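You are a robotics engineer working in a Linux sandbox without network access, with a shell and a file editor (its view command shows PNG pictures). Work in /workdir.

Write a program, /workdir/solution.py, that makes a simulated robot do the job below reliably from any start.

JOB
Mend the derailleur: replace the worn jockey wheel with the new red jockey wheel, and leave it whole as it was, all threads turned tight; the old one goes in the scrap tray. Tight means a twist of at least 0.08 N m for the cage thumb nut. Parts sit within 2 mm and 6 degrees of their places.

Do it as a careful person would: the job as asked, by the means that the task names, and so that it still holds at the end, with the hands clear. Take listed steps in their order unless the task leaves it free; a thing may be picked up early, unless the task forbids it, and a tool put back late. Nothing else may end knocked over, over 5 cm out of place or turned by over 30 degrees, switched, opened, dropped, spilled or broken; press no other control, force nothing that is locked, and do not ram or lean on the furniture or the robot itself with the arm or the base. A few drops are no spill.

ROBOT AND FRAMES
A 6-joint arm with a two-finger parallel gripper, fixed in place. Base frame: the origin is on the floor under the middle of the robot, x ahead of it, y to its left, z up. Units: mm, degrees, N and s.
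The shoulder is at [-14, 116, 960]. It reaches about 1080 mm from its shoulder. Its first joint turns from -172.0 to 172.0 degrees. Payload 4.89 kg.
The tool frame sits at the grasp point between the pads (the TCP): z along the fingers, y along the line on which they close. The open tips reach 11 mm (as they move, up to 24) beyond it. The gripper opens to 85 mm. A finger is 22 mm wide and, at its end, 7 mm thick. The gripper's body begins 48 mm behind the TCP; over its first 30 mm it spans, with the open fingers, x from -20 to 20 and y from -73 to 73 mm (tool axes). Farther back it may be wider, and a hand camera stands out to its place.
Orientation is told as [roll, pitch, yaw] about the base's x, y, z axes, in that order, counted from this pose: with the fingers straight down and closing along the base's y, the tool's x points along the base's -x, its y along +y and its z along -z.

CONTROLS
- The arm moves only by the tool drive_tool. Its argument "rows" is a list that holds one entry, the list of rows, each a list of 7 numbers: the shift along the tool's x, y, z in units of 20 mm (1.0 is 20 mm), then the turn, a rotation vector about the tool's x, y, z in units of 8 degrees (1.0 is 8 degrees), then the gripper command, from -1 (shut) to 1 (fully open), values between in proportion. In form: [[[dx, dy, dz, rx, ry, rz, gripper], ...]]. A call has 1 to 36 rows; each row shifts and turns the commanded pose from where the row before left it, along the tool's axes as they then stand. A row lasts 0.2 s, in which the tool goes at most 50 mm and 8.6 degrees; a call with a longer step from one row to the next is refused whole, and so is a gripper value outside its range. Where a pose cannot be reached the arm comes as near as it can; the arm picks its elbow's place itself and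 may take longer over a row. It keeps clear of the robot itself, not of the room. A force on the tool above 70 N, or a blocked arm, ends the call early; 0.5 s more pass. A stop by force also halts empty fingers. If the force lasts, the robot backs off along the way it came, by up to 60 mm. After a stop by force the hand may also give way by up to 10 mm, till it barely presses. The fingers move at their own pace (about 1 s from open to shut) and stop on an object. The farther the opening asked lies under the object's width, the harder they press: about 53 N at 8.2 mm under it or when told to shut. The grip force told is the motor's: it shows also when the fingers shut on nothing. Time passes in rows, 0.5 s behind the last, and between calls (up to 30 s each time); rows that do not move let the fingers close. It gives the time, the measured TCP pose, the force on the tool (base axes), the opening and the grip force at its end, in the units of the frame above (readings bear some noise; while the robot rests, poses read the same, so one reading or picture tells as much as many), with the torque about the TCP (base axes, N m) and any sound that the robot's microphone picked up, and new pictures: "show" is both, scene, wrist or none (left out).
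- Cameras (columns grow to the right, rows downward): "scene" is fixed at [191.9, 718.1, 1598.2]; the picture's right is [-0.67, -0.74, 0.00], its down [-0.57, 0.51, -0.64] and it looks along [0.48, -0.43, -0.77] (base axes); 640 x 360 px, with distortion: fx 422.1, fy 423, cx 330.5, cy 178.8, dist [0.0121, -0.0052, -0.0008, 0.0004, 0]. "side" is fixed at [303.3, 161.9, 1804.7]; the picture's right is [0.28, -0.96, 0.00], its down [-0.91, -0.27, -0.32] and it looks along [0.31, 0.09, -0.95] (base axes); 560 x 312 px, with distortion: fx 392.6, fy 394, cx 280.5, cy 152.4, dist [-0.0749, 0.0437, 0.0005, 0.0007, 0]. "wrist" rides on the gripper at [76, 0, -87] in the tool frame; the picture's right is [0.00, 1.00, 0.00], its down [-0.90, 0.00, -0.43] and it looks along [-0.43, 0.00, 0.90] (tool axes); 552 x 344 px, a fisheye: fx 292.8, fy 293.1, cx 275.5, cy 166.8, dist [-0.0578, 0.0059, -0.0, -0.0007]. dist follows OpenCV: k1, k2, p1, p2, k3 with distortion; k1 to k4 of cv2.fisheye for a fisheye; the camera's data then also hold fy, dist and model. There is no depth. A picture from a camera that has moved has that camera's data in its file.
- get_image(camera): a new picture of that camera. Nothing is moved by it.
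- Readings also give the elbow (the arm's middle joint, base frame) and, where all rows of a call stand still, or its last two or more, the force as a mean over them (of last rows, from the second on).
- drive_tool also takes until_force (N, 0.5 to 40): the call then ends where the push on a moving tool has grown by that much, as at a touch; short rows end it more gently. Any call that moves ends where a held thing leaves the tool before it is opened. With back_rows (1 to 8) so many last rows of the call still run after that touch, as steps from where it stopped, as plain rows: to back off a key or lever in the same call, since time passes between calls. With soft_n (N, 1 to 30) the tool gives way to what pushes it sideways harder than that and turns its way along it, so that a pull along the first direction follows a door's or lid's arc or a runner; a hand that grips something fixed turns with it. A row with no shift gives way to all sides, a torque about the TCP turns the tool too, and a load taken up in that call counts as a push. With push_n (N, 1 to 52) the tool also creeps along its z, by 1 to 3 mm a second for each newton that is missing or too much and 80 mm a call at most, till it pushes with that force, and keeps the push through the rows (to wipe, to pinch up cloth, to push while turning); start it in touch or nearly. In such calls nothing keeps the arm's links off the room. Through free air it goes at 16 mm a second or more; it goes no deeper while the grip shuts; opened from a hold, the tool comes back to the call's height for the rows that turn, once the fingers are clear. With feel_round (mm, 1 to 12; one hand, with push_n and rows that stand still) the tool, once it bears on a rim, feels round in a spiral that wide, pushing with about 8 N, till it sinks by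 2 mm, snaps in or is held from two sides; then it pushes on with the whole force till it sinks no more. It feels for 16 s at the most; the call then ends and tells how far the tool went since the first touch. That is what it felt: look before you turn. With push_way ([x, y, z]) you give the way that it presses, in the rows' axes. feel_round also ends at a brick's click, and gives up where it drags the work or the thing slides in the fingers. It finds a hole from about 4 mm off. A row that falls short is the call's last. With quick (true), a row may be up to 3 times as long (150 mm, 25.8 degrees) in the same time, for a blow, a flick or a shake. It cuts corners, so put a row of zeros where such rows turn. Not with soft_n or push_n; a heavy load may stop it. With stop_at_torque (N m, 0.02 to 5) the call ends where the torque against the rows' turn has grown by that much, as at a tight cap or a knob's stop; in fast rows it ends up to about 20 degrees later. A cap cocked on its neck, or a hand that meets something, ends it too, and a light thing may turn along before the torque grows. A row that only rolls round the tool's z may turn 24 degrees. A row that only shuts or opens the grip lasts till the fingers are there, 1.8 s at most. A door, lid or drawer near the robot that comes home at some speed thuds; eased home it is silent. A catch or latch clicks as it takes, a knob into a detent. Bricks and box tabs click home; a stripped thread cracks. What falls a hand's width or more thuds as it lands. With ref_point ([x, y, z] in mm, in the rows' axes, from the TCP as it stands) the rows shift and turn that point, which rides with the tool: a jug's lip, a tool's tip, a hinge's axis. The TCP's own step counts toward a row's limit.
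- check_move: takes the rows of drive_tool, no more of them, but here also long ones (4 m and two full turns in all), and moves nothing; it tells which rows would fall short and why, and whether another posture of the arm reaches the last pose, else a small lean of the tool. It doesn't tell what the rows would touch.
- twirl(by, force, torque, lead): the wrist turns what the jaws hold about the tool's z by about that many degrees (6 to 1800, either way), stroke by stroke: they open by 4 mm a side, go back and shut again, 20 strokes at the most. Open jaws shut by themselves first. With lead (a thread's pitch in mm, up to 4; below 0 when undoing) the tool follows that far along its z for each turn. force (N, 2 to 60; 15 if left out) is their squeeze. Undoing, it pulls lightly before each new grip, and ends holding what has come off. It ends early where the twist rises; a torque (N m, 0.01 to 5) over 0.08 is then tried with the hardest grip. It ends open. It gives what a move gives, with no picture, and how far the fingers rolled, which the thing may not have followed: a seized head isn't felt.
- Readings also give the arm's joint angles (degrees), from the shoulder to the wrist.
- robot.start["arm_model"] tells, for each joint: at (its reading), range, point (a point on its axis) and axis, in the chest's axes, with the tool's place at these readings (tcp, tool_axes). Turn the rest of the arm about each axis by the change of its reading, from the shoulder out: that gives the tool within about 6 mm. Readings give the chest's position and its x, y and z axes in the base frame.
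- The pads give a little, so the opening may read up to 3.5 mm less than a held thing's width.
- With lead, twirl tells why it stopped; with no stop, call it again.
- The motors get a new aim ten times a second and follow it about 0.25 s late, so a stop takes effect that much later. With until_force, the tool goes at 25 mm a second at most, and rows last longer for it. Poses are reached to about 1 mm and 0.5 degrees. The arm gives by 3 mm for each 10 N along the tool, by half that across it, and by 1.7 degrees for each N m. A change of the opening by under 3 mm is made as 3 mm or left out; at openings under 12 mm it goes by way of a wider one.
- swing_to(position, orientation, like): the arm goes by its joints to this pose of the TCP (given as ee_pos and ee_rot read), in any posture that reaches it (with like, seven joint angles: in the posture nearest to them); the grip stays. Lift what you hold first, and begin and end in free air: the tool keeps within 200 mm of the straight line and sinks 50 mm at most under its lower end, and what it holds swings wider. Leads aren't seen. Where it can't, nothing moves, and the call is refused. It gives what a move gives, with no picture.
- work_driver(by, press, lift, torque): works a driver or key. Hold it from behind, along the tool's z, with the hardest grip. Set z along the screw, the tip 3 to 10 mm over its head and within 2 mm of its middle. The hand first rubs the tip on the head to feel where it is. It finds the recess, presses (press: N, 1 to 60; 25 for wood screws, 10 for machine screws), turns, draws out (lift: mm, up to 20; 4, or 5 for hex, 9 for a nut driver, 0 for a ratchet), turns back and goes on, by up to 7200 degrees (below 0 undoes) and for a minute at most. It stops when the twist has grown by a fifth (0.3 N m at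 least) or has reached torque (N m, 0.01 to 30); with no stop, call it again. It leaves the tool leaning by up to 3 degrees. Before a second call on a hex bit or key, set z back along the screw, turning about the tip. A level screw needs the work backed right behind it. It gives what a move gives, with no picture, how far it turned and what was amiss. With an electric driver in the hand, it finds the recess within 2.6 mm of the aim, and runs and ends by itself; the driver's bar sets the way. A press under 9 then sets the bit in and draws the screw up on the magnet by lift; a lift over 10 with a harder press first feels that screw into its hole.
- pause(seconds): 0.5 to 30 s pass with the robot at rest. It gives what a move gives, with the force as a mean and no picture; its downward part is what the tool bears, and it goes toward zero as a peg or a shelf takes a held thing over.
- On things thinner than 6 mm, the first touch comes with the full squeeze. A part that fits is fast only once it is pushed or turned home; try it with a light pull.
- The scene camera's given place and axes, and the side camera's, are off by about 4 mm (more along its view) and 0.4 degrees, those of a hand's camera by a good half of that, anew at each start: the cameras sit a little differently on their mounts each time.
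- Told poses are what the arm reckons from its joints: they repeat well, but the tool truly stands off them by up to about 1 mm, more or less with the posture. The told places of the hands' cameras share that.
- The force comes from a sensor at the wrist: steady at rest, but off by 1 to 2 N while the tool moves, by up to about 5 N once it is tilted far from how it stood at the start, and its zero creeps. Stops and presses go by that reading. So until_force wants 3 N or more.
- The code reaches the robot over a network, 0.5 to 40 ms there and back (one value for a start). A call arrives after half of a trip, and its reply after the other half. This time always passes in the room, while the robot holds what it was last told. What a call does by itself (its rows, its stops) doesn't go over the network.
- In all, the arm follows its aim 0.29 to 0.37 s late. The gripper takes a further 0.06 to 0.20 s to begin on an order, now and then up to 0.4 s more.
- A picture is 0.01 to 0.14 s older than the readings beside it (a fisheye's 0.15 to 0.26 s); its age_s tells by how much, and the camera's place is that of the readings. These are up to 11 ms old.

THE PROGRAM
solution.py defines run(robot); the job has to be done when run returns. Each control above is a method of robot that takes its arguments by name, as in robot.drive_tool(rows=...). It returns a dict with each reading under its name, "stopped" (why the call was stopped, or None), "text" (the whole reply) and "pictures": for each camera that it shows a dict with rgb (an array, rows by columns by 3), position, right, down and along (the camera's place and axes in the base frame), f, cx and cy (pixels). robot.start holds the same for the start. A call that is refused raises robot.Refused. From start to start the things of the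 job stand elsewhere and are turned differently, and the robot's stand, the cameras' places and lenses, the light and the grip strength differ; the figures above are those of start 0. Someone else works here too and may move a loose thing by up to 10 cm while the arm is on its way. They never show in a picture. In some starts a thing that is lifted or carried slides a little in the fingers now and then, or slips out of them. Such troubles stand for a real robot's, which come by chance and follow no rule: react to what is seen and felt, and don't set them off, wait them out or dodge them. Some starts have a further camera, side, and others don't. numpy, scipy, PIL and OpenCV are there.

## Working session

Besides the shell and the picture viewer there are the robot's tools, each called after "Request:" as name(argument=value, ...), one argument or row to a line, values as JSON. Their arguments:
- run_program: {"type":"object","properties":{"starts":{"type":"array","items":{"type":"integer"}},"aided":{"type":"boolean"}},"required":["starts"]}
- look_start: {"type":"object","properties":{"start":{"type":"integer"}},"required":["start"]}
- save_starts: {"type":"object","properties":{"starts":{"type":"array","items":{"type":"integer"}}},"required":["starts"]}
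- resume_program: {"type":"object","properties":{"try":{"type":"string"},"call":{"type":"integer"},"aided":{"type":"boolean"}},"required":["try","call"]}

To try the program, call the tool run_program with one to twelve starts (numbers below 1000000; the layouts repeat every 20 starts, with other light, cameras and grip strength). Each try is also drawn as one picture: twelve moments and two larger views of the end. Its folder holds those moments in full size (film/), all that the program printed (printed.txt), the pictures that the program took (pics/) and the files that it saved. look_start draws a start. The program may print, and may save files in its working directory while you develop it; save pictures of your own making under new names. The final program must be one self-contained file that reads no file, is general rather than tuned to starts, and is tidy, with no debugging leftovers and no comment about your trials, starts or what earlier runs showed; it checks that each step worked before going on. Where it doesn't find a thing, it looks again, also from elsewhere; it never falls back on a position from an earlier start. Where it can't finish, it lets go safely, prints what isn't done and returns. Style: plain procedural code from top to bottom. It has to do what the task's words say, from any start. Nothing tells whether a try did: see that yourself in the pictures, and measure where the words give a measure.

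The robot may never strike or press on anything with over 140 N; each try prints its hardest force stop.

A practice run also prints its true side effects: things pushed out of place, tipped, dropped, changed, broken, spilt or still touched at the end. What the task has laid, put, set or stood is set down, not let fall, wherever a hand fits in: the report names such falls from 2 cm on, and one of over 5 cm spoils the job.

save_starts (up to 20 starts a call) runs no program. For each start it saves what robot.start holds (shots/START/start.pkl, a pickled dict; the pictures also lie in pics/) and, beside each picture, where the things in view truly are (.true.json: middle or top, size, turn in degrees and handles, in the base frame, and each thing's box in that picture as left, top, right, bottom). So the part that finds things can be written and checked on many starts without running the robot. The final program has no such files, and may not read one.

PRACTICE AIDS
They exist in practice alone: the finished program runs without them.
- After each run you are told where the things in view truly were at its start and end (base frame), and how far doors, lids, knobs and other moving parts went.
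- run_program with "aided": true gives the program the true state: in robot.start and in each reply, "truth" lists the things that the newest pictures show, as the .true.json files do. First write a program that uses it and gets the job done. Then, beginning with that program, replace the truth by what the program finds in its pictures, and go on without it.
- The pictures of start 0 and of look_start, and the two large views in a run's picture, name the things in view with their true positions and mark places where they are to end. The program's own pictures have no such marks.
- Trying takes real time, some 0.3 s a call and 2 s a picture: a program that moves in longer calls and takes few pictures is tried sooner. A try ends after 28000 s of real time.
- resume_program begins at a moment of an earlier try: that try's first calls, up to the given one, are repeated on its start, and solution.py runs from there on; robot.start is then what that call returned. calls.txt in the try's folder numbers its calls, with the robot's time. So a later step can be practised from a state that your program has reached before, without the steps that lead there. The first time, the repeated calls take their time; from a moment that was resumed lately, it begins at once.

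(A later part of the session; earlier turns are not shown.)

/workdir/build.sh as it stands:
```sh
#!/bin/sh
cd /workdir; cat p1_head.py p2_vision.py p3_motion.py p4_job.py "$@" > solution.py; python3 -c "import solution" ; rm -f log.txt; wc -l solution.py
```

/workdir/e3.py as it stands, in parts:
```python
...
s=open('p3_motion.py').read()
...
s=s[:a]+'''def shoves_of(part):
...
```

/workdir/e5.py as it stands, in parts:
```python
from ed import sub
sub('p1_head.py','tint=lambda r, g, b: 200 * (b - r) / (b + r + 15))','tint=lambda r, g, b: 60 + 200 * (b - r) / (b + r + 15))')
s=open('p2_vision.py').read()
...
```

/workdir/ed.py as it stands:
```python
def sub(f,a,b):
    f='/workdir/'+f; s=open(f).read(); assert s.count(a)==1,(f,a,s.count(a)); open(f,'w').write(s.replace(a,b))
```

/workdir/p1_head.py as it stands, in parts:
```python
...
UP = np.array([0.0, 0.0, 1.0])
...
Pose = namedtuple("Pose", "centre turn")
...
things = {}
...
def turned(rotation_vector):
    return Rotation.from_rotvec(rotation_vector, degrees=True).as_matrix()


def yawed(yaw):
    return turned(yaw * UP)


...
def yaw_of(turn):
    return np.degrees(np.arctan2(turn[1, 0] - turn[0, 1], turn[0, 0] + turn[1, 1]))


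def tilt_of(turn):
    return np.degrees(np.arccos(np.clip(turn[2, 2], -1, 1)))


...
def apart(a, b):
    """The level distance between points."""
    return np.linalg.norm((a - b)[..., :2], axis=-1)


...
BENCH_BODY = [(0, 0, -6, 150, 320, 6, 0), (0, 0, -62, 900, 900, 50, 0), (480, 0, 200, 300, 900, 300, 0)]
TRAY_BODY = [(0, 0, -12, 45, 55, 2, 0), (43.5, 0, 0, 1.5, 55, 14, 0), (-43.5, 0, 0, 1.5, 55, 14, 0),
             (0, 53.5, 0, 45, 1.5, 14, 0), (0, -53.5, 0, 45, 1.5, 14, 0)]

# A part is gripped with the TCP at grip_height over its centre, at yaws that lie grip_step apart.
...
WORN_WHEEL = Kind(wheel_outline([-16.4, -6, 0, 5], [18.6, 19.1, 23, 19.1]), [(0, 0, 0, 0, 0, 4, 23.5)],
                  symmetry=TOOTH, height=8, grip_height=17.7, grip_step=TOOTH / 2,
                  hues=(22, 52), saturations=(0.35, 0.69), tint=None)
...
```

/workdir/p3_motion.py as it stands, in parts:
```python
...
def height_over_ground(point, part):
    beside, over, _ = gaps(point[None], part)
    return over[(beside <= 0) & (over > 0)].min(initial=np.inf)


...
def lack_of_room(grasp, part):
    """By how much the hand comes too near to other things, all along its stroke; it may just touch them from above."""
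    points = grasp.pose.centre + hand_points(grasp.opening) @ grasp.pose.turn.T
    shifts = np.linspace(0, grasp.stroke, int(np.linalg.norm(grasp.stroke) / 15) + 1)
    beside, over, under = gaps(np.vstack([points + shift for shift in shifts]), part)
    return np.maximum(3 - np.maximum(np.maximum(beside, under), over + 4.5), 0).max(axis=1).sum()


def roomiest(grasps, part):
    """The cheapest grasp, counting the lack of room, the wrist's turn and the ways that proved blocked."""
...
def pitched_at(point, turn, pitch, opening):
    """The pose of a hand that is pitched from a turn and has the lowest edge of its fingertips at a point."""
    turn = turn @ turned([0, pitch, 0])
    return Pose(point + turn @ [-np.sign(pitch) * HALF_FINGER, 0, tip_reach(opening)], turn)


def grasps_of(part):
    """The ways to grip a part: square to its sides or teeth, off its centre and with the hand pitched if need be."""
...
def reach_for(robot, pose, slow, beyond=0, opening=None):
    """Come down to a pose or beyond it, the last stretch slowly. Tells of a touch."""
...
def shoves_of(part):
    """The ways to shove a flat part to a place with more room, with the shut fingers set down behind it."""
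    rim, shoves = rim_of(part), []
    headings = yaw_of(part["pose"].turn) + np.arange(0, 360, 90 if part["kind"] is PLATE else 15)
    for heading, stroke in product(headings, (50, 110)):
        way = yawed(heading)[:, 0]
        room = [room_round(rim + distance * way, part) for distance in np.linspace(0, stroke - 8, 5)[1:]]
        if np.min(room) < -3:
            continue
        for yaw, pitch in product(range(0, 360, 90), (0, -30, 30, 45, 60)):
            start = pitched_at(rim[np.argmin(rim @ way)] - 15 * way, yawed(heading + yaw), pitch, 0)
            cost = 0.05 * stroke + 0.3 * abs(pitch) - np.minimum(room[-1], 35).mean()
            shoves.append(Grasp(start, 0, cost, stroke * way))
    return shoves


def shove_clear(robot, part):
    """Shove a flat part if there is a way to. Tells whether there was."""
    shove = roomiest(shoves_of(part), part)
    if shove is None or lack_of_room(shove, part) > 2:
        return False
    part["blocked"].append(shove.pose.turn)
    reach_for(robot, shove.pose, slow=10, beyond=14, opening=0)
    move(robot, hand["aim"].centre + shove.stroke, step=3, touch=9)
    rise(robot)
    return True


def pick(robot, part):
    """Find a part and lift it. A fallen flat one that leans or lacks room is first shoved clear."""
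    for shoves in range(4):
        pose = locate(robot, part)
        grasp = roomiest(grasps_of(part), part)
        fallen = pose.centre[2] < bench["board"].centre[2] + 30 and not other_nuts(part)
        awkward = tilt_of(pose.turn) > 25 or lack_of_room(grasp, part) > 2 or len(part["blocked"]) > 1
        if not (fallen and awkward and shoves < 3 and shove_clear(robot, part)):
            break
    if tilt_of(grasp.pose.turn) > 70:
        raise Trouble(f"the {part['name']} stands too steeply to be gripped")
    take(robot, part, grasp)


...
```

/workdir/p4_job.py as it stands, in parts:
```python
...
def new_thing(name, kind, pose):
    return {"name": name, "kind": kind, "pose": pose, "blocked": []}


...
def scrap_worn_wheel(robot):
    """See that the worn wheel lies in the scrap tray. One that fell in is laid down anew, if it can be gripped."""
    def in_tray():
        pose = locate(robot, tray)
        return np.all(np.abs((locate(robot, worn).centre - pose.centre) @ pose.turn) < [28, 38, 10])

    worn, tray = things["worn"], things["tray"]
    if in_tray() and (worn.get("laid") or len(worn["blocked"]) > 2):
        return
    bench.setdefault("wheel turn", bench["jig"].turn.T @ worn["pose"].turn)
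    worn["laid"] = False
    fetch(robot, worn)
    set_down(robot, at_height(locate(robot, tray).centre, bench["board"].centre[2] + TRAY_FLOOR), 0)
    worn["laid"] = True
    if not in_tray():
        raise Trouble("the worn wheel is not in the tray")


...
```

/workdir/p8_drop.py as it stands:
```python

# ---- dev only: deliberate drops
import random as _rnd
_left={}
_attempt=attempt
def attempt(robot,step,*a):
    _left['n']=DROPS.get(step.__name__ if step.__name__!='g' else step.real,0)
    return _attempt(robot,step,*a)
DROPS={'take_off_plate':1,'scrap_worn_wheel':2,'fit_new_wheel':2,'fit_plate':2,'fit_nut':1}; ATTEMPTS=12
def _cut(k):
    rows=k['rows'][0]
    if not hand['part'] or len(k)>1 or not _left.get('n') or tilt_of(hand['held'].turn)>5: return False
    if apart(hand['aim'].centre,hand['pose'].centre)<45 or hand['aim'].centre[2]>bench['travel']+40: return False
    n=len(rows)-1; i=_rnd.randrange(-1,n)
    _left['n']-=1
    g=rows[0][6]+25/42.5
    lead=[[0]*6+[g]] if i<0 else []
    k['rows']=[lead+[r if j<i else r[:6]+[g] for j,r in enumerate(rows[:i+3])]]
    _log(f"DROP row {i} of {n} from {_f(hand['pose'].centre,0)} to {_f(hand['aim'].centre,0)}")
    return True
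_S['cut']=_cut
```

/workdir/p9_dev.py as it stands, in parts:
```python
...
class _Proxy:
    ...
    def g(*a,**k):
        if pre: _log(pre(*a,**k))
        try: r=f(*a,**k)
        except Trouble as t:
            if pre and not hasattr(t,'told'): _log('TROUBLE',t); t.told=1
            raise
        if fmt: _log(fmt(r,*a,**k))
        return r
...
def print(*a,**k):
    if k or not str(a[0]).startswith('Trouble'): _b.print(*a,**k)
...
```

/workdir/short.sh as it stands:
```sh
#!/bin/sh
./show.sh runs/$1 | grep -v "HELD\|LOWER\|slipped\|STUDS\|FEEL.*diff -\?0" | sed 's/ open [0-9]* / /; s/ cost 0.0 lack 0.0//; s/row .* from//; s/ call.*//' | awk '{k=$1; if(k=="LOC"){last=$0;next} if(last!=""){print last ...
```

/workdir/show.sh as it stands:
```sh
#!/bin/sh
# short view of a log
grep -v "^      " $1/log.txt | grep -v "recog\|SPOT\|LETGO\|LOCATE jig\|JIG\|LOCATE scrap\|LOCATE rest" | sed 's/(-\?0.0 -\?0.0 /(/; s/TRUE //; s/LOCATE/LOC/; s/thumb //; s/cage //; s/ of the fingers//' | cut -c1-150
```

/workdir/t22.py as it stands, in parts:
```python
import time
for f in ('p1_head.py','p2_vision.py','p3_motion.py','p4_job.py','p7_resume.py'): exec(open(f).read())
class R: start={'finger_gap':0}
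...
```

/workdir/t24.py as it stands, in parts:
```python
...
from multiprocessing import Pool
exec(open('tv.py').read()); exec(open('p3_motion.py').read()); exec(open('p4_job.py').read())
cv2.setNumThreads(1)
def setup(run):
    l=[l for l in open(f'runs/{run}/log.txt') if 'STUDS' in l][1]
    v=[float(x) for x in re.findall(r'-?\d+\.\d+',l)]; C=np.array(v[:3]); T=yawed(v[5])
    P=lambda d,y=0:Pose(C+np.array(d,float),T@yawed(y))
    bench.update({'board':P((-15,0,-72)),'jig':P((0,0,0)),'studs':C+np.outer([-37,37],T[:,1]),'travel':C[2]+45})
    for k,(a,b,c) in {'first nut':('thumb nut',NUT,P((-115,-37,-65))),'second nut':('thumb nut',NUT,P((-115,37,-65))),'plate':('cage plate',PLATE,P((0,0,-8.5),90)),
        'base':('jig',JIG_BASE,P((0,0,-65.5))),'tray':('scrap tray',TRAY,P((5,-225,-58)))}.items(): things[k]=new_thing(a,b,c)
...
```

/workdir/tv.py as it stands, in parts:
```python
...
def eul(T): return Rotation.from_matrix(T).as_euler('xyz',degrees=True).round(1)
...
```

```bash
cd /workdir && ./show.sh runs/029_start2 | cut -c1-140; python3 mkres.py 025_start7 345 4 1 && echo "ATTEMPTS=5" >> p7_resume.py && ./build.sh p7_resume.py p9_dev.py
```

```text
STEP scrap_worn_wheel call 0 t 644.0
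  LOC worn wheel (650.5 149.7 760.8)(-15.0) (651 150 760) y-89.0 t0
  LOC worn wheel (650.8 149.6 760.0)(-15.1) (651 150 760) y-89.0 t0
  SHOVE (651.5 112.0 783.1)(-0.1) by (0 50 0) cost -11.0 lack 0.0
  LOC worn wheel (650.4 187.5 760.5)(-14.8) (651 187 760) y-89.0 t0
  TAKE (650.4 187.5 778.2)(1.6) open 57 cost 0.0 lack 0.0
TROUBLE the scrap tray is not to be seen
  LOWER left 18.5
STEP scrap_worn_wheel call 118 t 803.7
  LOC worn wheel (594.3 496.1 770.6)(-9.5) (595 496 770) y-84.0 t4
  LOC worn wheel (594.7 496.1 770.7)(-9.1) (595 496 770) y-84.0 t4
  SHOVE (599.2 458.7 793.8)(5.9) by (-5 50 0) cost -13.3 lack 0.0
  LOC worn wheel (578.2 533.5 767.7)(-9.3 8.9 -18.0) (578 533 768) y-58.0 t13
  TAKE (581.6 535.3 785.0)(-6.4 11.1 -1.6) open 57 cost 5.5 lack 0.0
TROUBLE something is in the fingers' way to the worn wheel
STEP scrap_worn_wheel call 166 t 875.3
  LOC worn wheel (577.2 532.9 767.9)(-8.5 11.1 -17.4) (577 533 768) y-58.0 t15
  LOC worn wheel (577.5 532.8 766.6)(-8.4 11.4 -18.0) (577 533 768) y-58.0 t15
  SHOVE (595.8 500.2 788.5)(27.8) by (-23 44 0) cost -11.0 lack 0.5
  LOC worn wheel (574.4 540.1 768.4)(-6.7 9.4 -18.4) (575 540 769) y-59.0 t11
  SHOVE (577.1 502.8 793.0)(-77.8) by (-23 108 0) cost -29.4 lack 3.0
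  TAKE (577.7 541.2 785.7)(2.8 11.2 31.5) open 56 cost 2.4 lack 0.0
TROUBLE the hand is caught
  LOWER left 18.2
STEP scrap_worn_wheel call 217 t 955.2
  LOC worn wheel (592.1 496.1 774.3)(-45.1) (592 496 774) y-86.0 t0
  LOC worn wheel (592.4 496.6 774.3)(-45.1) (592 496 774) y-86.0 t0
  SHOVE (554.9 498.0 797.4)(89.9) by (50 -0 0) cost -13.6 lack 0.0
  LOC worn wheel (619.7 496.2 768.2)(-45.0) (620 495 766) y-87.0 t10
  TAKE (619.7 496.2 785.9)(-61.4) open 57 cost 0.0 lack 1.7
TROUBLE something is in the fingers' way to the worn wheel
STEP scrap_worn_wheel call 253 t 1017.9
  LOC worn wheel (619.4 496.6 768.1)(-44.9) (620 495 766) y-87.0 t10
  LOC worn wheel (619.9 496.2 766.2)(-44.7) (620 495 766) y-87.0 t10
  SHOVE (582.4 497.3 789.3)(0.3) by (110 1 0) cost -29.5 lack 4.6
  TAKE (619.9 496.2 783.9)(69.9) open 56 cost 0.0 lack 5.7
TROUBLE the fingers did not close on the worn wheel
END 1067.9
1340 solution.py
```

Request:
resume_program(
  try="025_start7",
  call=345,
  aided=true,
)

```text
start 7: the program ran to its end; ended at 1096 s after 90 calls; force stops 0; side effects: none; picture: runs/030_start7/film.png
truly, at the start (base frame, mm): black jockey wheel middle [630.0, 387.0, 810.0], turned -90.0 degrees; red jockey wheel middle [625.0, 550.0, 768.0], turned -90.0 degrees; cage plate middle [630.0, 350.0, 815.0], turned -90.0 degrees; cage thumb nut middle [630.0, 387.0, 824.0], turned -90.0 degrees; cage thumb nut middle [630.0, 313.0, 824.0], turned -90.0 degrees; worn jockey wheel middle [630.0, 313.0, 810.0], turned -90.0 degrees; scrap top [635.0, 125.0, 756.0], turned -90.0 degrees; derailleur in its jig middle [630.0, 350.0, 790.0], turned -90.0 degrees; derailleur board middle [615.0, 350.0, 754.0], turned -90.0 degrees; scrap tray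 middle [635.0, 125.0, 766.0], turned -90.0 degrees
truly, at the end (base frame, mm): black jockey wheel middle [630.0, 387.0, 810.0], turned -90.0 degrees; red jockey wheel middle [625.0, 550.0, 768.0], turned -90.0 degrees; cage plate middle [534.0, 551.0, 765.0], turned -89.0 degrees; cage thumb nut middle [515.0, 387.0, 759.0], turned -113.0 degrees; cage thumb nut middle [515.0, 313.0, 759.0], turned -113.0 degrees; worn jockey wheel middle [558.0, 90.0, 760.0], turned -41.0 degrees; scrap top [557.0, 90.0, 756.0], turned -75.0 degrees; scrap tray middle [557.0, 90.0, 766.0], turned -75.0 degrees; derailleur in its jig middle [630.0, 350.0, 790.0], turned -90.0 degrees; derailleur board middle [615.0, 350.0, 754.0], turned -90.0 degrees; derailleur leaflet middle [957.0, 127.0, 873.0], turned -86.0 degrees
The derailleur is mended.
```

```bash
cd /workdir && ./show.sh runs/030_start7 | cut -c1-140
```

```text
STEP scrap_worn_wheel call 0 t 953.7
  LOC worn wheel (683.7 130.8 769.7)(30.4 -6.6 -61.8) (684 131 769) y-40.0 t148
  LOC worn wheel (683.5 131.0 769.1)(30.4 -7.0 -62.0) (684 131 769) y-40.0 t148
  SHOVE (718.4 133.1 803.5)(14.9) by (-106 -28 0) cost -26.8 lack 0.0
  LOC worn wheel (564.6 97.6 760.2)(-61.0) (565 97 760) y-37.0 t180
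  TAKE (564.6 97.6 777.9)(4.4) open 56 cost 0.0 lack 0.0
  LOWER left 0.4
  LOC worn wheel (557.8 89.8 759.4)(-64.8) (558 90 760) y-41.0 t180
END 1096.0
```

```bash
cd /workdir && cat > e.py <<'E'
from ed import sub
sub('p1_head.py','''TRAY_BODY = [(0, 0, -12, 45, 55, 2, 0), (43.5, 0, 0, 1.5, 55, 14, 0), (-43.5, 0, 0, 1.5, 55, 14, 0),
             (0, 53.5, 0, 45, 1.5, 14, 0), (0, -53.5, 0, 45, 1.5, 14, 0)]
''','''# The tray is light, so its walls count as thicker than they are.
TRAY_BODY = [(0, 0, -12, 45, 55, 2, 0), (43.5, 0, 0, 0, 53.5, 14, 4), (-43.5, 0, 0, 0, 53.5, 14, 4),
             (0, 53.5, 0, 43.5, 0, 14, 4), (0, -53.5, 0, 43.5, 0, 14, 4)]
''')
sub('p4_job.py','''    """See that the worn wheel lies in the scrap tray. One that fell in is laid down anew, if it can be gripped."""''','''    """See that the worn wheel lies in the scrap tray. One that fell in is laid down anew if the fingers have room."""''')
sub('p4_job.py','''    if in_tray() and (worn.get("laid") or len(worn["blocked"]) > 2):
''','''    if in_tray() and (worn.get("laid") or worn["blocked"] or lack_of_room(roomiest(grasps_of(worn), worn), worn) > 2):
''')
E
python3 e.py; cat > t32.py <<'E'
exec(open('t24.py').read().split("def one")[0])
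setup('025_start2'); tray=things['tray']['pose']
w=things['worn']=new_thing('worn wheel',WORN_WHEEL,tray)
print('inside: lack of the best grasp')
for x in (0,5,10,15,19):
    row=[]
    for y in (0,8,16,24,29):
        w['pose']=Pose(tray.centre+[x,y,-6],yawed(-15)); g=roomiest(grasps_of(w),w); row.append(f"{lack_of_room(g,w):5.1f}/{tilt_of(g.pose.turn):2.0f}/{yaw_of(g.pose.turn):4.0f}")
    print(x,*row)
print('shoves')
for d,T in (((15.5,25,-6),yawed(0)),((19,0,4),turned([0,-32,0])),((0,80,-10),yawed(0)),((0,72,4),turned([-50,0,0])),((0,60,18),turned([-8,0,0])),((69,0,-10),yawed(0))):
    w['pose']=Pose(tray.centre+d,T); s=roomiest(shoves_of(w),w); g=roomiest(grasps_of(w),w)
    print(d,'grasp',round(lack_of_room(g,w),1),eul(g.pose.turn),'shove',s and (s.stroke.round(),round(lack_of_room(s,w),1)))
E
python3 t32.py
```

```text
inside: lack of the best grasp
0   0.0/ 0/   1   0.0/ 0/   1   0.0/ 0/ -64   0.0/ 0/  83   0.0/ 0/  83
5   0.0/ 0/   1   0.0/ 0/   1   0.0/ 0/  50   2.1/ 0/  50   2.1/ 0/  67
10   0.0/ 0/   1   0.0/ 0/   1   0.2/ 0/  34   2.0/15/  50   6.5/ 0/   1
15   0.0/ 0/   1   0.0/ 0/   1   0.8/ 0/  34   6.3/ 0/  18   6.5/ 0/   1
19   0.0/ 0/   1   0.0/ 0/   1   4.0/ 0/  18   6.5/ 0/   1   6.5/ 0/   1
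shoves
(15.5, 25, -6) grasp 5.5 [0. 0. 0.] shove (array([ -0., -50.,   0.]), np.float64(4.8))
(19, 0, 4) grasp 0.0 [  0. -32.   0.] shove (array([-43., -25.,   0.]), np.float64(0.0))
(0, 80, -10) grasp 0.0 [ 0.   0.  81.8] shove (array([110.,   0.,   0.]), np.float64(0.0))
(0, 72, 4) grasp 0.0 [-9.6 49.3 77.4] shove (array([110.,   0.,   0.]), np.float64(0.0))
(0, 60, 18) grasp 0.0 [-1.1  7.9 81.7] shove (array([50.,  0.,  0.]), np.float64(0.0))
(69, 0, -10) grasp 0.0 [0. 0. 0.] shove (array([  -0., -110.,    0.]), np.float64(0.0))
```

```bash
cd /workdir && sed -i 's/lack_of_room(roomiest(grasps_of(worn), worn), worn) > 2):/lack_of_room(roomiest(grasps_of(worn), worn), worn) > 0):/' p4_job.py && python3 mkres.py 025_start7 345 4 1 && echo "ATTEMPTS=5" >> p7_resume.py && ./build.sh p7_resume.py p9_dev.py
```

```text
1341 solution.py
```

Request:
resume_program(
  try="025_start7",
  call=345,
  aided=true,
)

```text
start 7: the program ran to its end; ended at 1055 s after 61 calls; force stops 0; side effects: none; picture: runs/031_start7/film.png
truly, at the start (base frame, mm): black jockey wheel middle [630.0, 387.0, 810.0], turned -90.0 degrees; red jockey wheel middle [625.0, 550.0, 768.0], turned -90.0 degrees; cage plate middle [630.0, 350.0, 815.0], turned -90.0 degrees; cage thumb nut middle [630.0, 387.0, 824.0], turned -90.0 degrees; cage thumb nut middle [630.0, 313.0, 824.0], turned -90.0 degrees; worn jockey wheel middle [630.0, 313.0, 810.0], turned -90.0 degrees; scrap top [635.0, 125.0, 756.0], turned -90.0 degrees; derailleur in its jig middle [630.0, 350.0, 790.0], turned -90.0 degrees; derailleur board middle [615.0, 350.0, 754.0], turned -90.0 degrees; scrap tray middle [635.0, 125.0, 766.0], turned -90.0 degrees
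truly, at the end (base frame, mm): black jockey wheel middle [630.0, 387.0, 810.0], turned -90.0 degrees; red jockey wheel middle [625.0, 550.0, 768.0], turned -90.0 degrees; cage plate middle [534.0, 551.0, 765.0], turned -89.0 degrees; cage thumb nut middle [515.0, 387.0, 759.0], turned -113.0 degrees; cage thumb nut middle [515.0, 313.0, 759.0], turned -113.0 degrees; worn jockey wheel middle [622.0, 97.0, 760.0], turned -41.0 degrees; scrap top [621.0, 98.0, 756.0], turned -69.0 degrees; scrap tray middle [621.0, 98.0, 766.0], turned -69.0 degrees; derailleur in its jig middle [630.0, 350.0, 790.0], turned -90.0 degrees; derailleur board middle [615.0, 350.0, 754.0], turned -90.0 degrees; derailleur leaflet middle [957.0, 127.0, 873.0], turned -86.0 degrees
The derailleur is mended.
```

```bash
cd /workdir && ./show.sh runs/031_start7 | cut -c1-140; grep "LOCATE scrap" runs/031_start7/log.txt | cut -c1-120
```

```text
STEP scrap_worn_wheel call 0 t 953.7
  LOC worn wheel (683.6 130.7 769.7)(30.3 -6.8 -61.8) (684 131 769) y-40.0 t148
  LOC worn wheel (683.6 130.8 769.2)(30.7 -7.1 -62.0) (684 131 769) y-40.0 t148
  SHOVE (713.3 149.0 803.8)(29.9) by (-43 -25 0) cost -17.6 lack 0.0
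  LOC worn wheel (639.3 110.6 769.8)(30.4 -7.9 -53.8) (640 110 769) y-32.0 t148
  SHOVE (605.3 117.6 783.2)(-6.6) by (50 -6 0) cost -23.3 lack 6.7
  TAKE (637.6 108.4 789.0)(5.6 -30.8 12.3) open 56 cost 9.0 lack 0.0
  LOWER left 1.7
  LOC worn wheel (622.1 97.8 759.5)(-64.7) (622 97 760) y-41.0 t180
END 1054.7
  LOCATE scrap tray (664.1 118.6 765.4)(0.0 -0.0 16.1) TRUE (664 118 766) y-74.0 t0
  LOCATE scrap tray (621.7 97.9 765.2)(-0.0 -0.0 21.5) TRUE (621 98 766) y-69.0 t0
  LOCATE scrap tray (621.1 97.2 766.0)(-0.0 -0.0 21.5) TRUE (621 98 766) y-69.0 t0
```

```bash
cd /workdir && cat t22.py | head -30; echo BEFORE; python3 t22.py 2>&1 | tail -12; cat > e.py <<'E'
from ed import sub
sub('p3_motion.py','''        for yaw, pitch in product(range(0, 360, 90), (0, -30, 30, 45, 60)):
            start = pitched_at(rim[np.argmin(rim @ way)] - 15 * way, yawed(heading + yaw), pitch, 0)
''','''        behind = rim[np.argmin(rim @ way)] - 15 * way + 3 * UP
        behind[2] -= min(height_over_ground(behind, part), 14)
        for yaw, pitch in product(range(0, 360, 90), (0, -30, 30, 45, 60)):
            start = pitched_at(behind, yawed(heading + yaw), pitch, 0)
''')
sub('p3_motion.py','reach_for(robot, shove.pose, slow=10, beyond=14, opening=0)','reach_for(robot, shove.pose, slow=14, beyond=3, opening=0)')
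E
python3 e.py; echo AFTER; python3 t22.py 2>&1 | tail -12; python3 t32.py | tail -6
```

```text
import time
for f in ('p1_head.py','p2_vision.py','p3_motion.py','p4_job.py','p7_resume.py'): exec(open(f).read())
class R: start={'finger_gap':0}
_restore(R)
things['plate']['pose']=Pose(np.array([536,550,765.]),yawed(90))
np.set_printoptions(legacy='1.25',precision=0,suppress=True)
def test(key,c,e):
    part=things[key]; old=part['pose']; part['pose']=Pose(np.array(c,float),Rotation.from_euler('xyz',e,degrees=True).as_matrix())
    g=roomiest(grasps_of(part),part); t=time.time()
    s=roomiest(shoves_of(part),part)
    E=lambda T:Rotation.from_matrix(T).as_euler('xyz',degrees=True).round()
    print(key,c,e,'| grasp',round(g.cost,1),round(lack_of_room(g,part),1),'cov',shift_from_cover(part),'| shove',s and (s.pose.centre.round(),E(s.pose.turn),s.stroke.round()[:2],round(s.cost,1),round(lack_of_room(s,part),1)),round(time.time()-t,1))
    part['pose']=old
test('plate',(570.5,386,762),(-55,0,90))
test('plate',(566.5,386,760.5),(-43,0,90))
test('plate',(555.5,288,753.3),(0,0,91))
test('plate',(561.5,350,753.3),(0,0,90))
test('plate',(573,377,767),(0,-15,31))
test('plate',(592,407,766.5),(0,0,80))
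test('plate',(600,350,766.5),(0,0,90))
test('plate',(620,250,760),(0,-12,90))
test('new',(627,463,761),(-19,5,0))
test('new',(624,448,768.5),(-42,0,0))
test('new',(600,387,769),(0,0,0))
test('new',(615,330,769),(0,0,0))
test('new',(552,350,756),(0,0,0))
test('new',(626,550,768),(0,0,0))
test('plate',(536,550,765),(0,0,90))
BEFORE
plate (561.5, 350, 753.3) (0, 0, 90) | grasp 0.0 3.0 cov [-5.  9.  0.] | shove (array([562., 416., 776.]), array([ 0.,  0., 90.]), array([  -0., -110.]), -17.1, 0.0) 0.1
plate (573, 377, 767) (0, -15, 31) | grasp 4.8 0.0 cov [-20.   0.   0.] | shove (array([518., 344., 777.]), array([  0.,   0., -59.]), array([43., 26.]), -2.3, 1.0) 0.4
plate (592, 407, 766.5) (0, 0, 80) | grasp 22.0 0.0 cov None | shove (array([604., 472., 789.]), array([  0.,   0., -10.]), array([ -9., -49.]), -23.9, 0.0) 0.2
plate (600, 350, 766.5) (0, 0, 90) | grasp 4.8 0.4 cov [-10.  17.   0.] | shove (array([597., 416., 791.]), array([  0., -30.,  -0.]), array([  -0., -110.]), -18.2, 0.0) 0.2
plate (620, 250, 760) (0, -12, 90) | grasp 4.8 1.5 cov None | shove (array([649., 214., 775.]), array([ 0.,  0., -0.]), array([-110.,    0.]), -25.7, 0.0) 0.0
new (627, 463, 761) (-19, 5, 0) | grasp 5.0 0.0 cov None | shove (array([597., 441., 791.]), array([ 0.,  0., 31.]), array([43., 26.]), -32.2, 0.0) 0.2
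new (624, 448, 768.5) (-42, 0, 0) | grasp 4.8 0.0 cov None | shove (array([599., 423., 802.]), array([  0.,   0., -30.]), array([25., 43.]), -32.5, 0.0) 0.2
new (600, 387, 769) (0, 0, 0) | grasp 0.0 0.0 cov [-20.   0.   0.] | shove (array([591., 350., 794.]), array([  0., -30.,  -0.]), array([  0., 110.]), -20.5, 0.0) 1.1
new (615, 330, 769) (0, 0, 0) | grasp 3.0 3.5 cov [-26.  15.   0.] | shove (array([604., 371., 790.]), array([  0.,  60., 165.]), array([ -28., -106.]), -11.5, 0.0) 3.7
new (552, 350, 756) (0, 0, 0) | grasp 0.0 0.0 cov None | shove (array([562., 313., 779.]), array([  0.,   0., -75.]), array([-28., 106.]), -28.4, 0.2) 0.2
new (626, 550, 768) (0, 0, 0) | grasp 0.0 0.0 cov None | shove (array([588., 546., 791.]), array([0., 0., 0.]), array([50.,  0.]), -32.5, 0.0) 0.2
plate (536, 550, 765) (0, 0, 90) | grasp 0.0 0.0 cov None | shove (array([536., 484., 788.]), array([ 0.,  0., -0.]), array([ 0., 50.]), -32.5, 0.0) 0.0
AFTER
plate (561.5, 350, 753.3) (0, 0, 90) | grasp 0.0 3.0 cov [-5.  9.  0.] | shove (array([562., 416., 776.]), array([ 0.,  0., 90.]), array([  -0., -110.]), -17.1, 0.0) 0.1
plate (573, 377, 767) (0, -15, 31) | grasp 4.8 0.0 cov [-20.   0.   0.] | shove (array([518., 344., 776.]), array([  0.,   0., -59.]), array([43., 26.]), -2.3, 1.0) 0.5
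plate (592, 407, 766.5) (0, 0, 80) | grasp 22.0 0.0 cov None | shove (array([578., 342., 792.]), array([  0., -30., -10.]), array([ 19., 108.]), -20.5, 0.0) 0.2
plate (600, 350, 766.5) (0, 0, 90) | grasp 4.8 0.4 cov [-10.  17.   0.] | shove (array([597., 416., 792.]), array([  0., -30.,  -0.]), array([  -0., -110.]), -18.2, 0.0) 0.2
plate (620, 250, 760) (0, -12, 90) | grasp 4.8 1.5 cov None | shove (array([649., 214., 776.]), array([ 0.,  0., -0.]), array([-110.,    0.]), -25.7, 0.0) 0.0
new (627, 463, 761) (-19, 5, 0) | grasp 5.0 0.0 cov None | shove (array([597., 441., 790.]), array([ 0.,  0., 31.]), array([43., 26.]), -32.2, 0.0) 0.2
new (624, 448, 768.5) (-42, 0, 0) | grasp 4.8 0.0 cov None | shove (array([588., 437., 790.]), array([ 0.,  0., 30.]), array([43., 25.]), -32.1, 0.0) 0.2
new (600, 387, 769) (0, 0, 0) | grasp 0.0 0.0 cov [-20.   0.   0.] | shove (array([591., 350., 792.]), array([  0., -30.,  -0.]), array([  0., 110.]), -20.5, 0.0) 1.1
new (615, 330, 769) (0, 0, 0) | grasp 3.0 3.5 cov [-26.  15.   0.] | shove (array([621., 290., 790.]), array([   0.,   45., -150.]), array([-55.,  95.]), -15.5, 0.0) 2.9
new (552, 350, 756) (0, 0, 0) | grasp 0.0 0.0 cov None | shove (array([562., 313., 776.]), array([  0.,   0., -75.]), array([-28., 106.]), -28.4, 0.2) 0.2
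new (626, 550, 768) (0, 0, 0) | grasp 0.0 0.0 cov None | shove (array([588., 546., 780.]), array([0., 0., 0.]), array([50.,  0.]), -32.5, 0.0) 0.2
plate (536, 550, 765) (0, 0, 90) | grasp 0.0 0.0 cov None | shove (array([565., 513., 777.]), array([ 0.,  0., -0.]), array([-50.,   0.]), -32.5, 0.0) 0.0
(15.5, 25, -6) grasp 5.5 [0. 0. 0.] shove (array([ -0., -50.,   0.]), np.float64(7.3))
(19, 0, 4) grasp 0.0 [  0. -32.   0.] shove (array([-43.,  25.,   0.]), np.float64(0.0))
(0, 80, -10) grasp 0.0 [ 0.   0.  81.8] shove (array([110.,   0.,   0.]), np.float64(0.0))
(0, 72, 4) grasp 0.0 [-9.6 49.3 77.4] shove (array([110.,   0.,   0.]), np.float64(0.0))
(0, 60, 18) grasp 0.0 [-1.1  7.9 81.7] shove (array([50.,  0.,  0.]), np.float64(0.0))
(69, 0, -10) grasp 0.0 [0. 0. 0.] shove (array([  -0., -110.,    0.]), np.float64(0.0))
```

```bash
cd /workdir && cat > e.py <<'E'
from ed import sub
sub('p3_motion.py','''        if not (fallen and awkward and shoves < 3 and shove_clear(robot, part)):
''','''        in_tray = apart(pose.centre, things["tray"]["pose"].centre) < 60
        if not (fallen and awkward and not in_tray and shoves < 3 and shove_clear(robot, part)):
''')
sub('p3_motion.py','''    """Find a part and lift it. A fallen flat one that leans or lacks room is first shoved clear."""''','''    """Find a part and lift it. A fallen flat one that leans or lacks room is first shoved clear, but not in the tray."""''')
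E
python3 e.py; awk 'length>120{print FILENAME": "FNR": "length}' p[1-4]*.py; sed -i "s/^DROPS=.*/DROPS={'take_off_plate':1,'scrap_worn_wheel':2,'fit_new_wheel':1,'fit_plate':1}; ATTEMPTS=8/" p8_drop.py && ./build.sh p9_dev.py p8_drop.py
```

```text
p3_motion.py: 439: 121
1339 solution.py
```

Request:
run_program(
  starts=[8,11,12],
  aided=true,
)

```text
start 8: the program ran to its end; ended at 1332 s after 432 calls; force stops 0; side effects: none; picture: runs/032_start8/film.png
truly, at the start (base frame, mm): black jockey wheel middle [630.0, 387.0, 810.0], turned -90.0 degrees; red jockey wheel middle [625.0, 550.0, 768.0], turned -90.0 degrees; cage plate middle [630.0, 350.0, 815.0], turned -90.0 degrees; cage thumb nut middle [630.0, 387.0, 824.0], turned -90.0 degrees; cage thumb nut middle [630.0, 313.0, 824.0], turned -90.0 degrees; worn jockey wheel middle [630.0, 313.0, 810.0], turned -90.0 degrees; scrap top [635.0, 125.0, 756.0], turned -90.0 degrees; derailleur in its jig middle [630.0, 350.0, 790.0], turned -90.0 degrees; derailleur board middle [615.0, 350.0, 754.0], turned -90.0 degrees; scrap tray middle [635.0, 125.0, 766.0], turned -90.0 degrees
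truly, at the end (base frame, mm): black jockey wheel middle [630.0, 387.0, 810.0], turned -91.0 degrees; red jockey wheel middle [630.0, 313.0, 810.0], turned 173.0 degrees; cage plate middle [630.0, 350.0, 815.0], turned -90.0 degrees; cage thumb nut middle [630.0, 387.0, 824.0], turned -113.0 degrees; cage thumb nut middle [630.0, 313.0, 824.0], turned -113.0 degrees; worn jockey wheel middle [635.0, 125.0, 760.0], turned -86.0 degrees; scrap top [635.0, 125.0, 756.0], turned -90.0 degrees; scrap tray middle [635.0, 125.0, 766.0], turned -90.0 degrees; derailleur in its jig middle [630.0, 350.0, 790.0], turned -90.0 degrees; derailleur board middle [615.0, 350.0, 754.0], turned -90.0 degrees; derailleur leaflet middle [911.0, 37.0, 873.0], turned -86.0 degrees
The derailleur is mended.

start 11: the program ran to its end; ended at 1359 s after 426 calls; force stops 1, the hardest at 70 N; side effects: dr worn was dropped, not set down; picture: runs/032_start11/film.png
truly, at the start (base frame, mm): black jockey wheel middle [630.0, 337.0, 810.0], turned -90.0 degrees; red jockey wheel middle [625.0, 500.0, 768.0], turned -90.0 degrees; cage plate middle [630.0, 300.0, 815.0], turned -90.0 degrees; cage thumb nut middle [630.0, 337.0, 824.0], turned -90.0 degrees; cage thumb nut middle [630.0, 263.0, 824.0], turned -90.0 degrees; worn jockey wheel middle [630.0, 263.0, 810.0], turned -90.0 degrees; scrap top [635.0, 75.0, 756.0], turned -90.0 degrees
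truly, at the end (base frame, mm): black jockey wheel middle [630.0, 336.0, 810.0], turned -90.0 degrees; red jockey wheel middle [629.0, 262.0, 810.0], turned -155.0 degrees; cage plate middle [630.0, 300.0, 815.0], turned -90.0 degrees; cage thumb nut middle [630.0, 337.0, 824.0], turned -114.0 degrees; cage thumb nut middle [630.0, 263.0, 824.0], turned -127.0 degrees; worn jockey wheel middle [638.0, 53.0, 760.0], turned 70.0 degrees; scrap top [635.0, 75.0, 756.0], turned -90.0 degrees; scrap tray middle [635.0, 75.0, 766.0], turned -90.0 degrees; derailleur in its jig middle [630.0, 300.0, 790.0], turned -90.0 degrees; derailleur board middle [615.0, 300.0, 754.0], turned -90.0 degrees; derailleur leaflet middle [943.0, 9.0, 873.0], turned -103.0 degrees
The derailleur is mended.

start 12: the program ran to its end; ended at 1367 s after 449 calls; force stops 0; side effects: none; picture: runs/032_start12/film.png
truly, at the start (base frame, mm): black jockey wheel middle [630.0, 387.0, 810.0], turned -90.0 degrees; red jockey wheel middle [625.0, 550.0, 768.0], turned -90.0 degrees; cage plate middle [630.0, 350.0, 815.0], turned -90.0 degrees; cage thumb nut middle [630.0, 387.0, 824.0], turned -90.0 degrees; cage thumb nut middle [630.0, 313.0, 824.0], turned -90.0 degrees; worn jockey wheel middle [630.0, 313.0, 810.0], turned -90.0 degrees; scrap top [635.0, 125.0, 756.0], turned -90.0 degrees; derailleur in its jig middle [630.0, 350.0, 790.0], turned -90.0 degrees; derailleur board middle [615.0, 350.0, 754.0], turned -90.0 degrees; scrap tray middle [635.0, 125.0, 766.0], turned -90.0 degrees
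truly, at the end (base frame, mm): black jockey wheel middle [630.0, 387.0, 810.0], turned -90.0 degrees; red jockey wheel middle [629.0, 313.0, 810.0], turned -122.0 degrees; cage plate middle [629.0, 350.0, 815.0], turned -90.0 degrees; cage thumb nut middle [630.0, 387.0, 824.0], turned -114.0 degrees; cage thumb nut middle [630.0, 313.0, 824.0], turned -114.0 degrees; worn jockey wheel middle [636.0, 125.0, 760.0], turned 43.0 degrees; scrap top [635.0, 125.0, 756.0], turned -90.0 degrees; scrap tray middle [635.0, 125.0, 766.0], turned -90.0 degrees; derailleur in its jig middle [630.0, 350.0, 790.0], turned -90.0 degrees; derailleur board middle [615.0, 350.0, 754.0], turned -90.0 degrees; derailleur leaflet middle [941.0, 93.0, 873.0], turned -88.0 degrees
The derailleur is mended.
```

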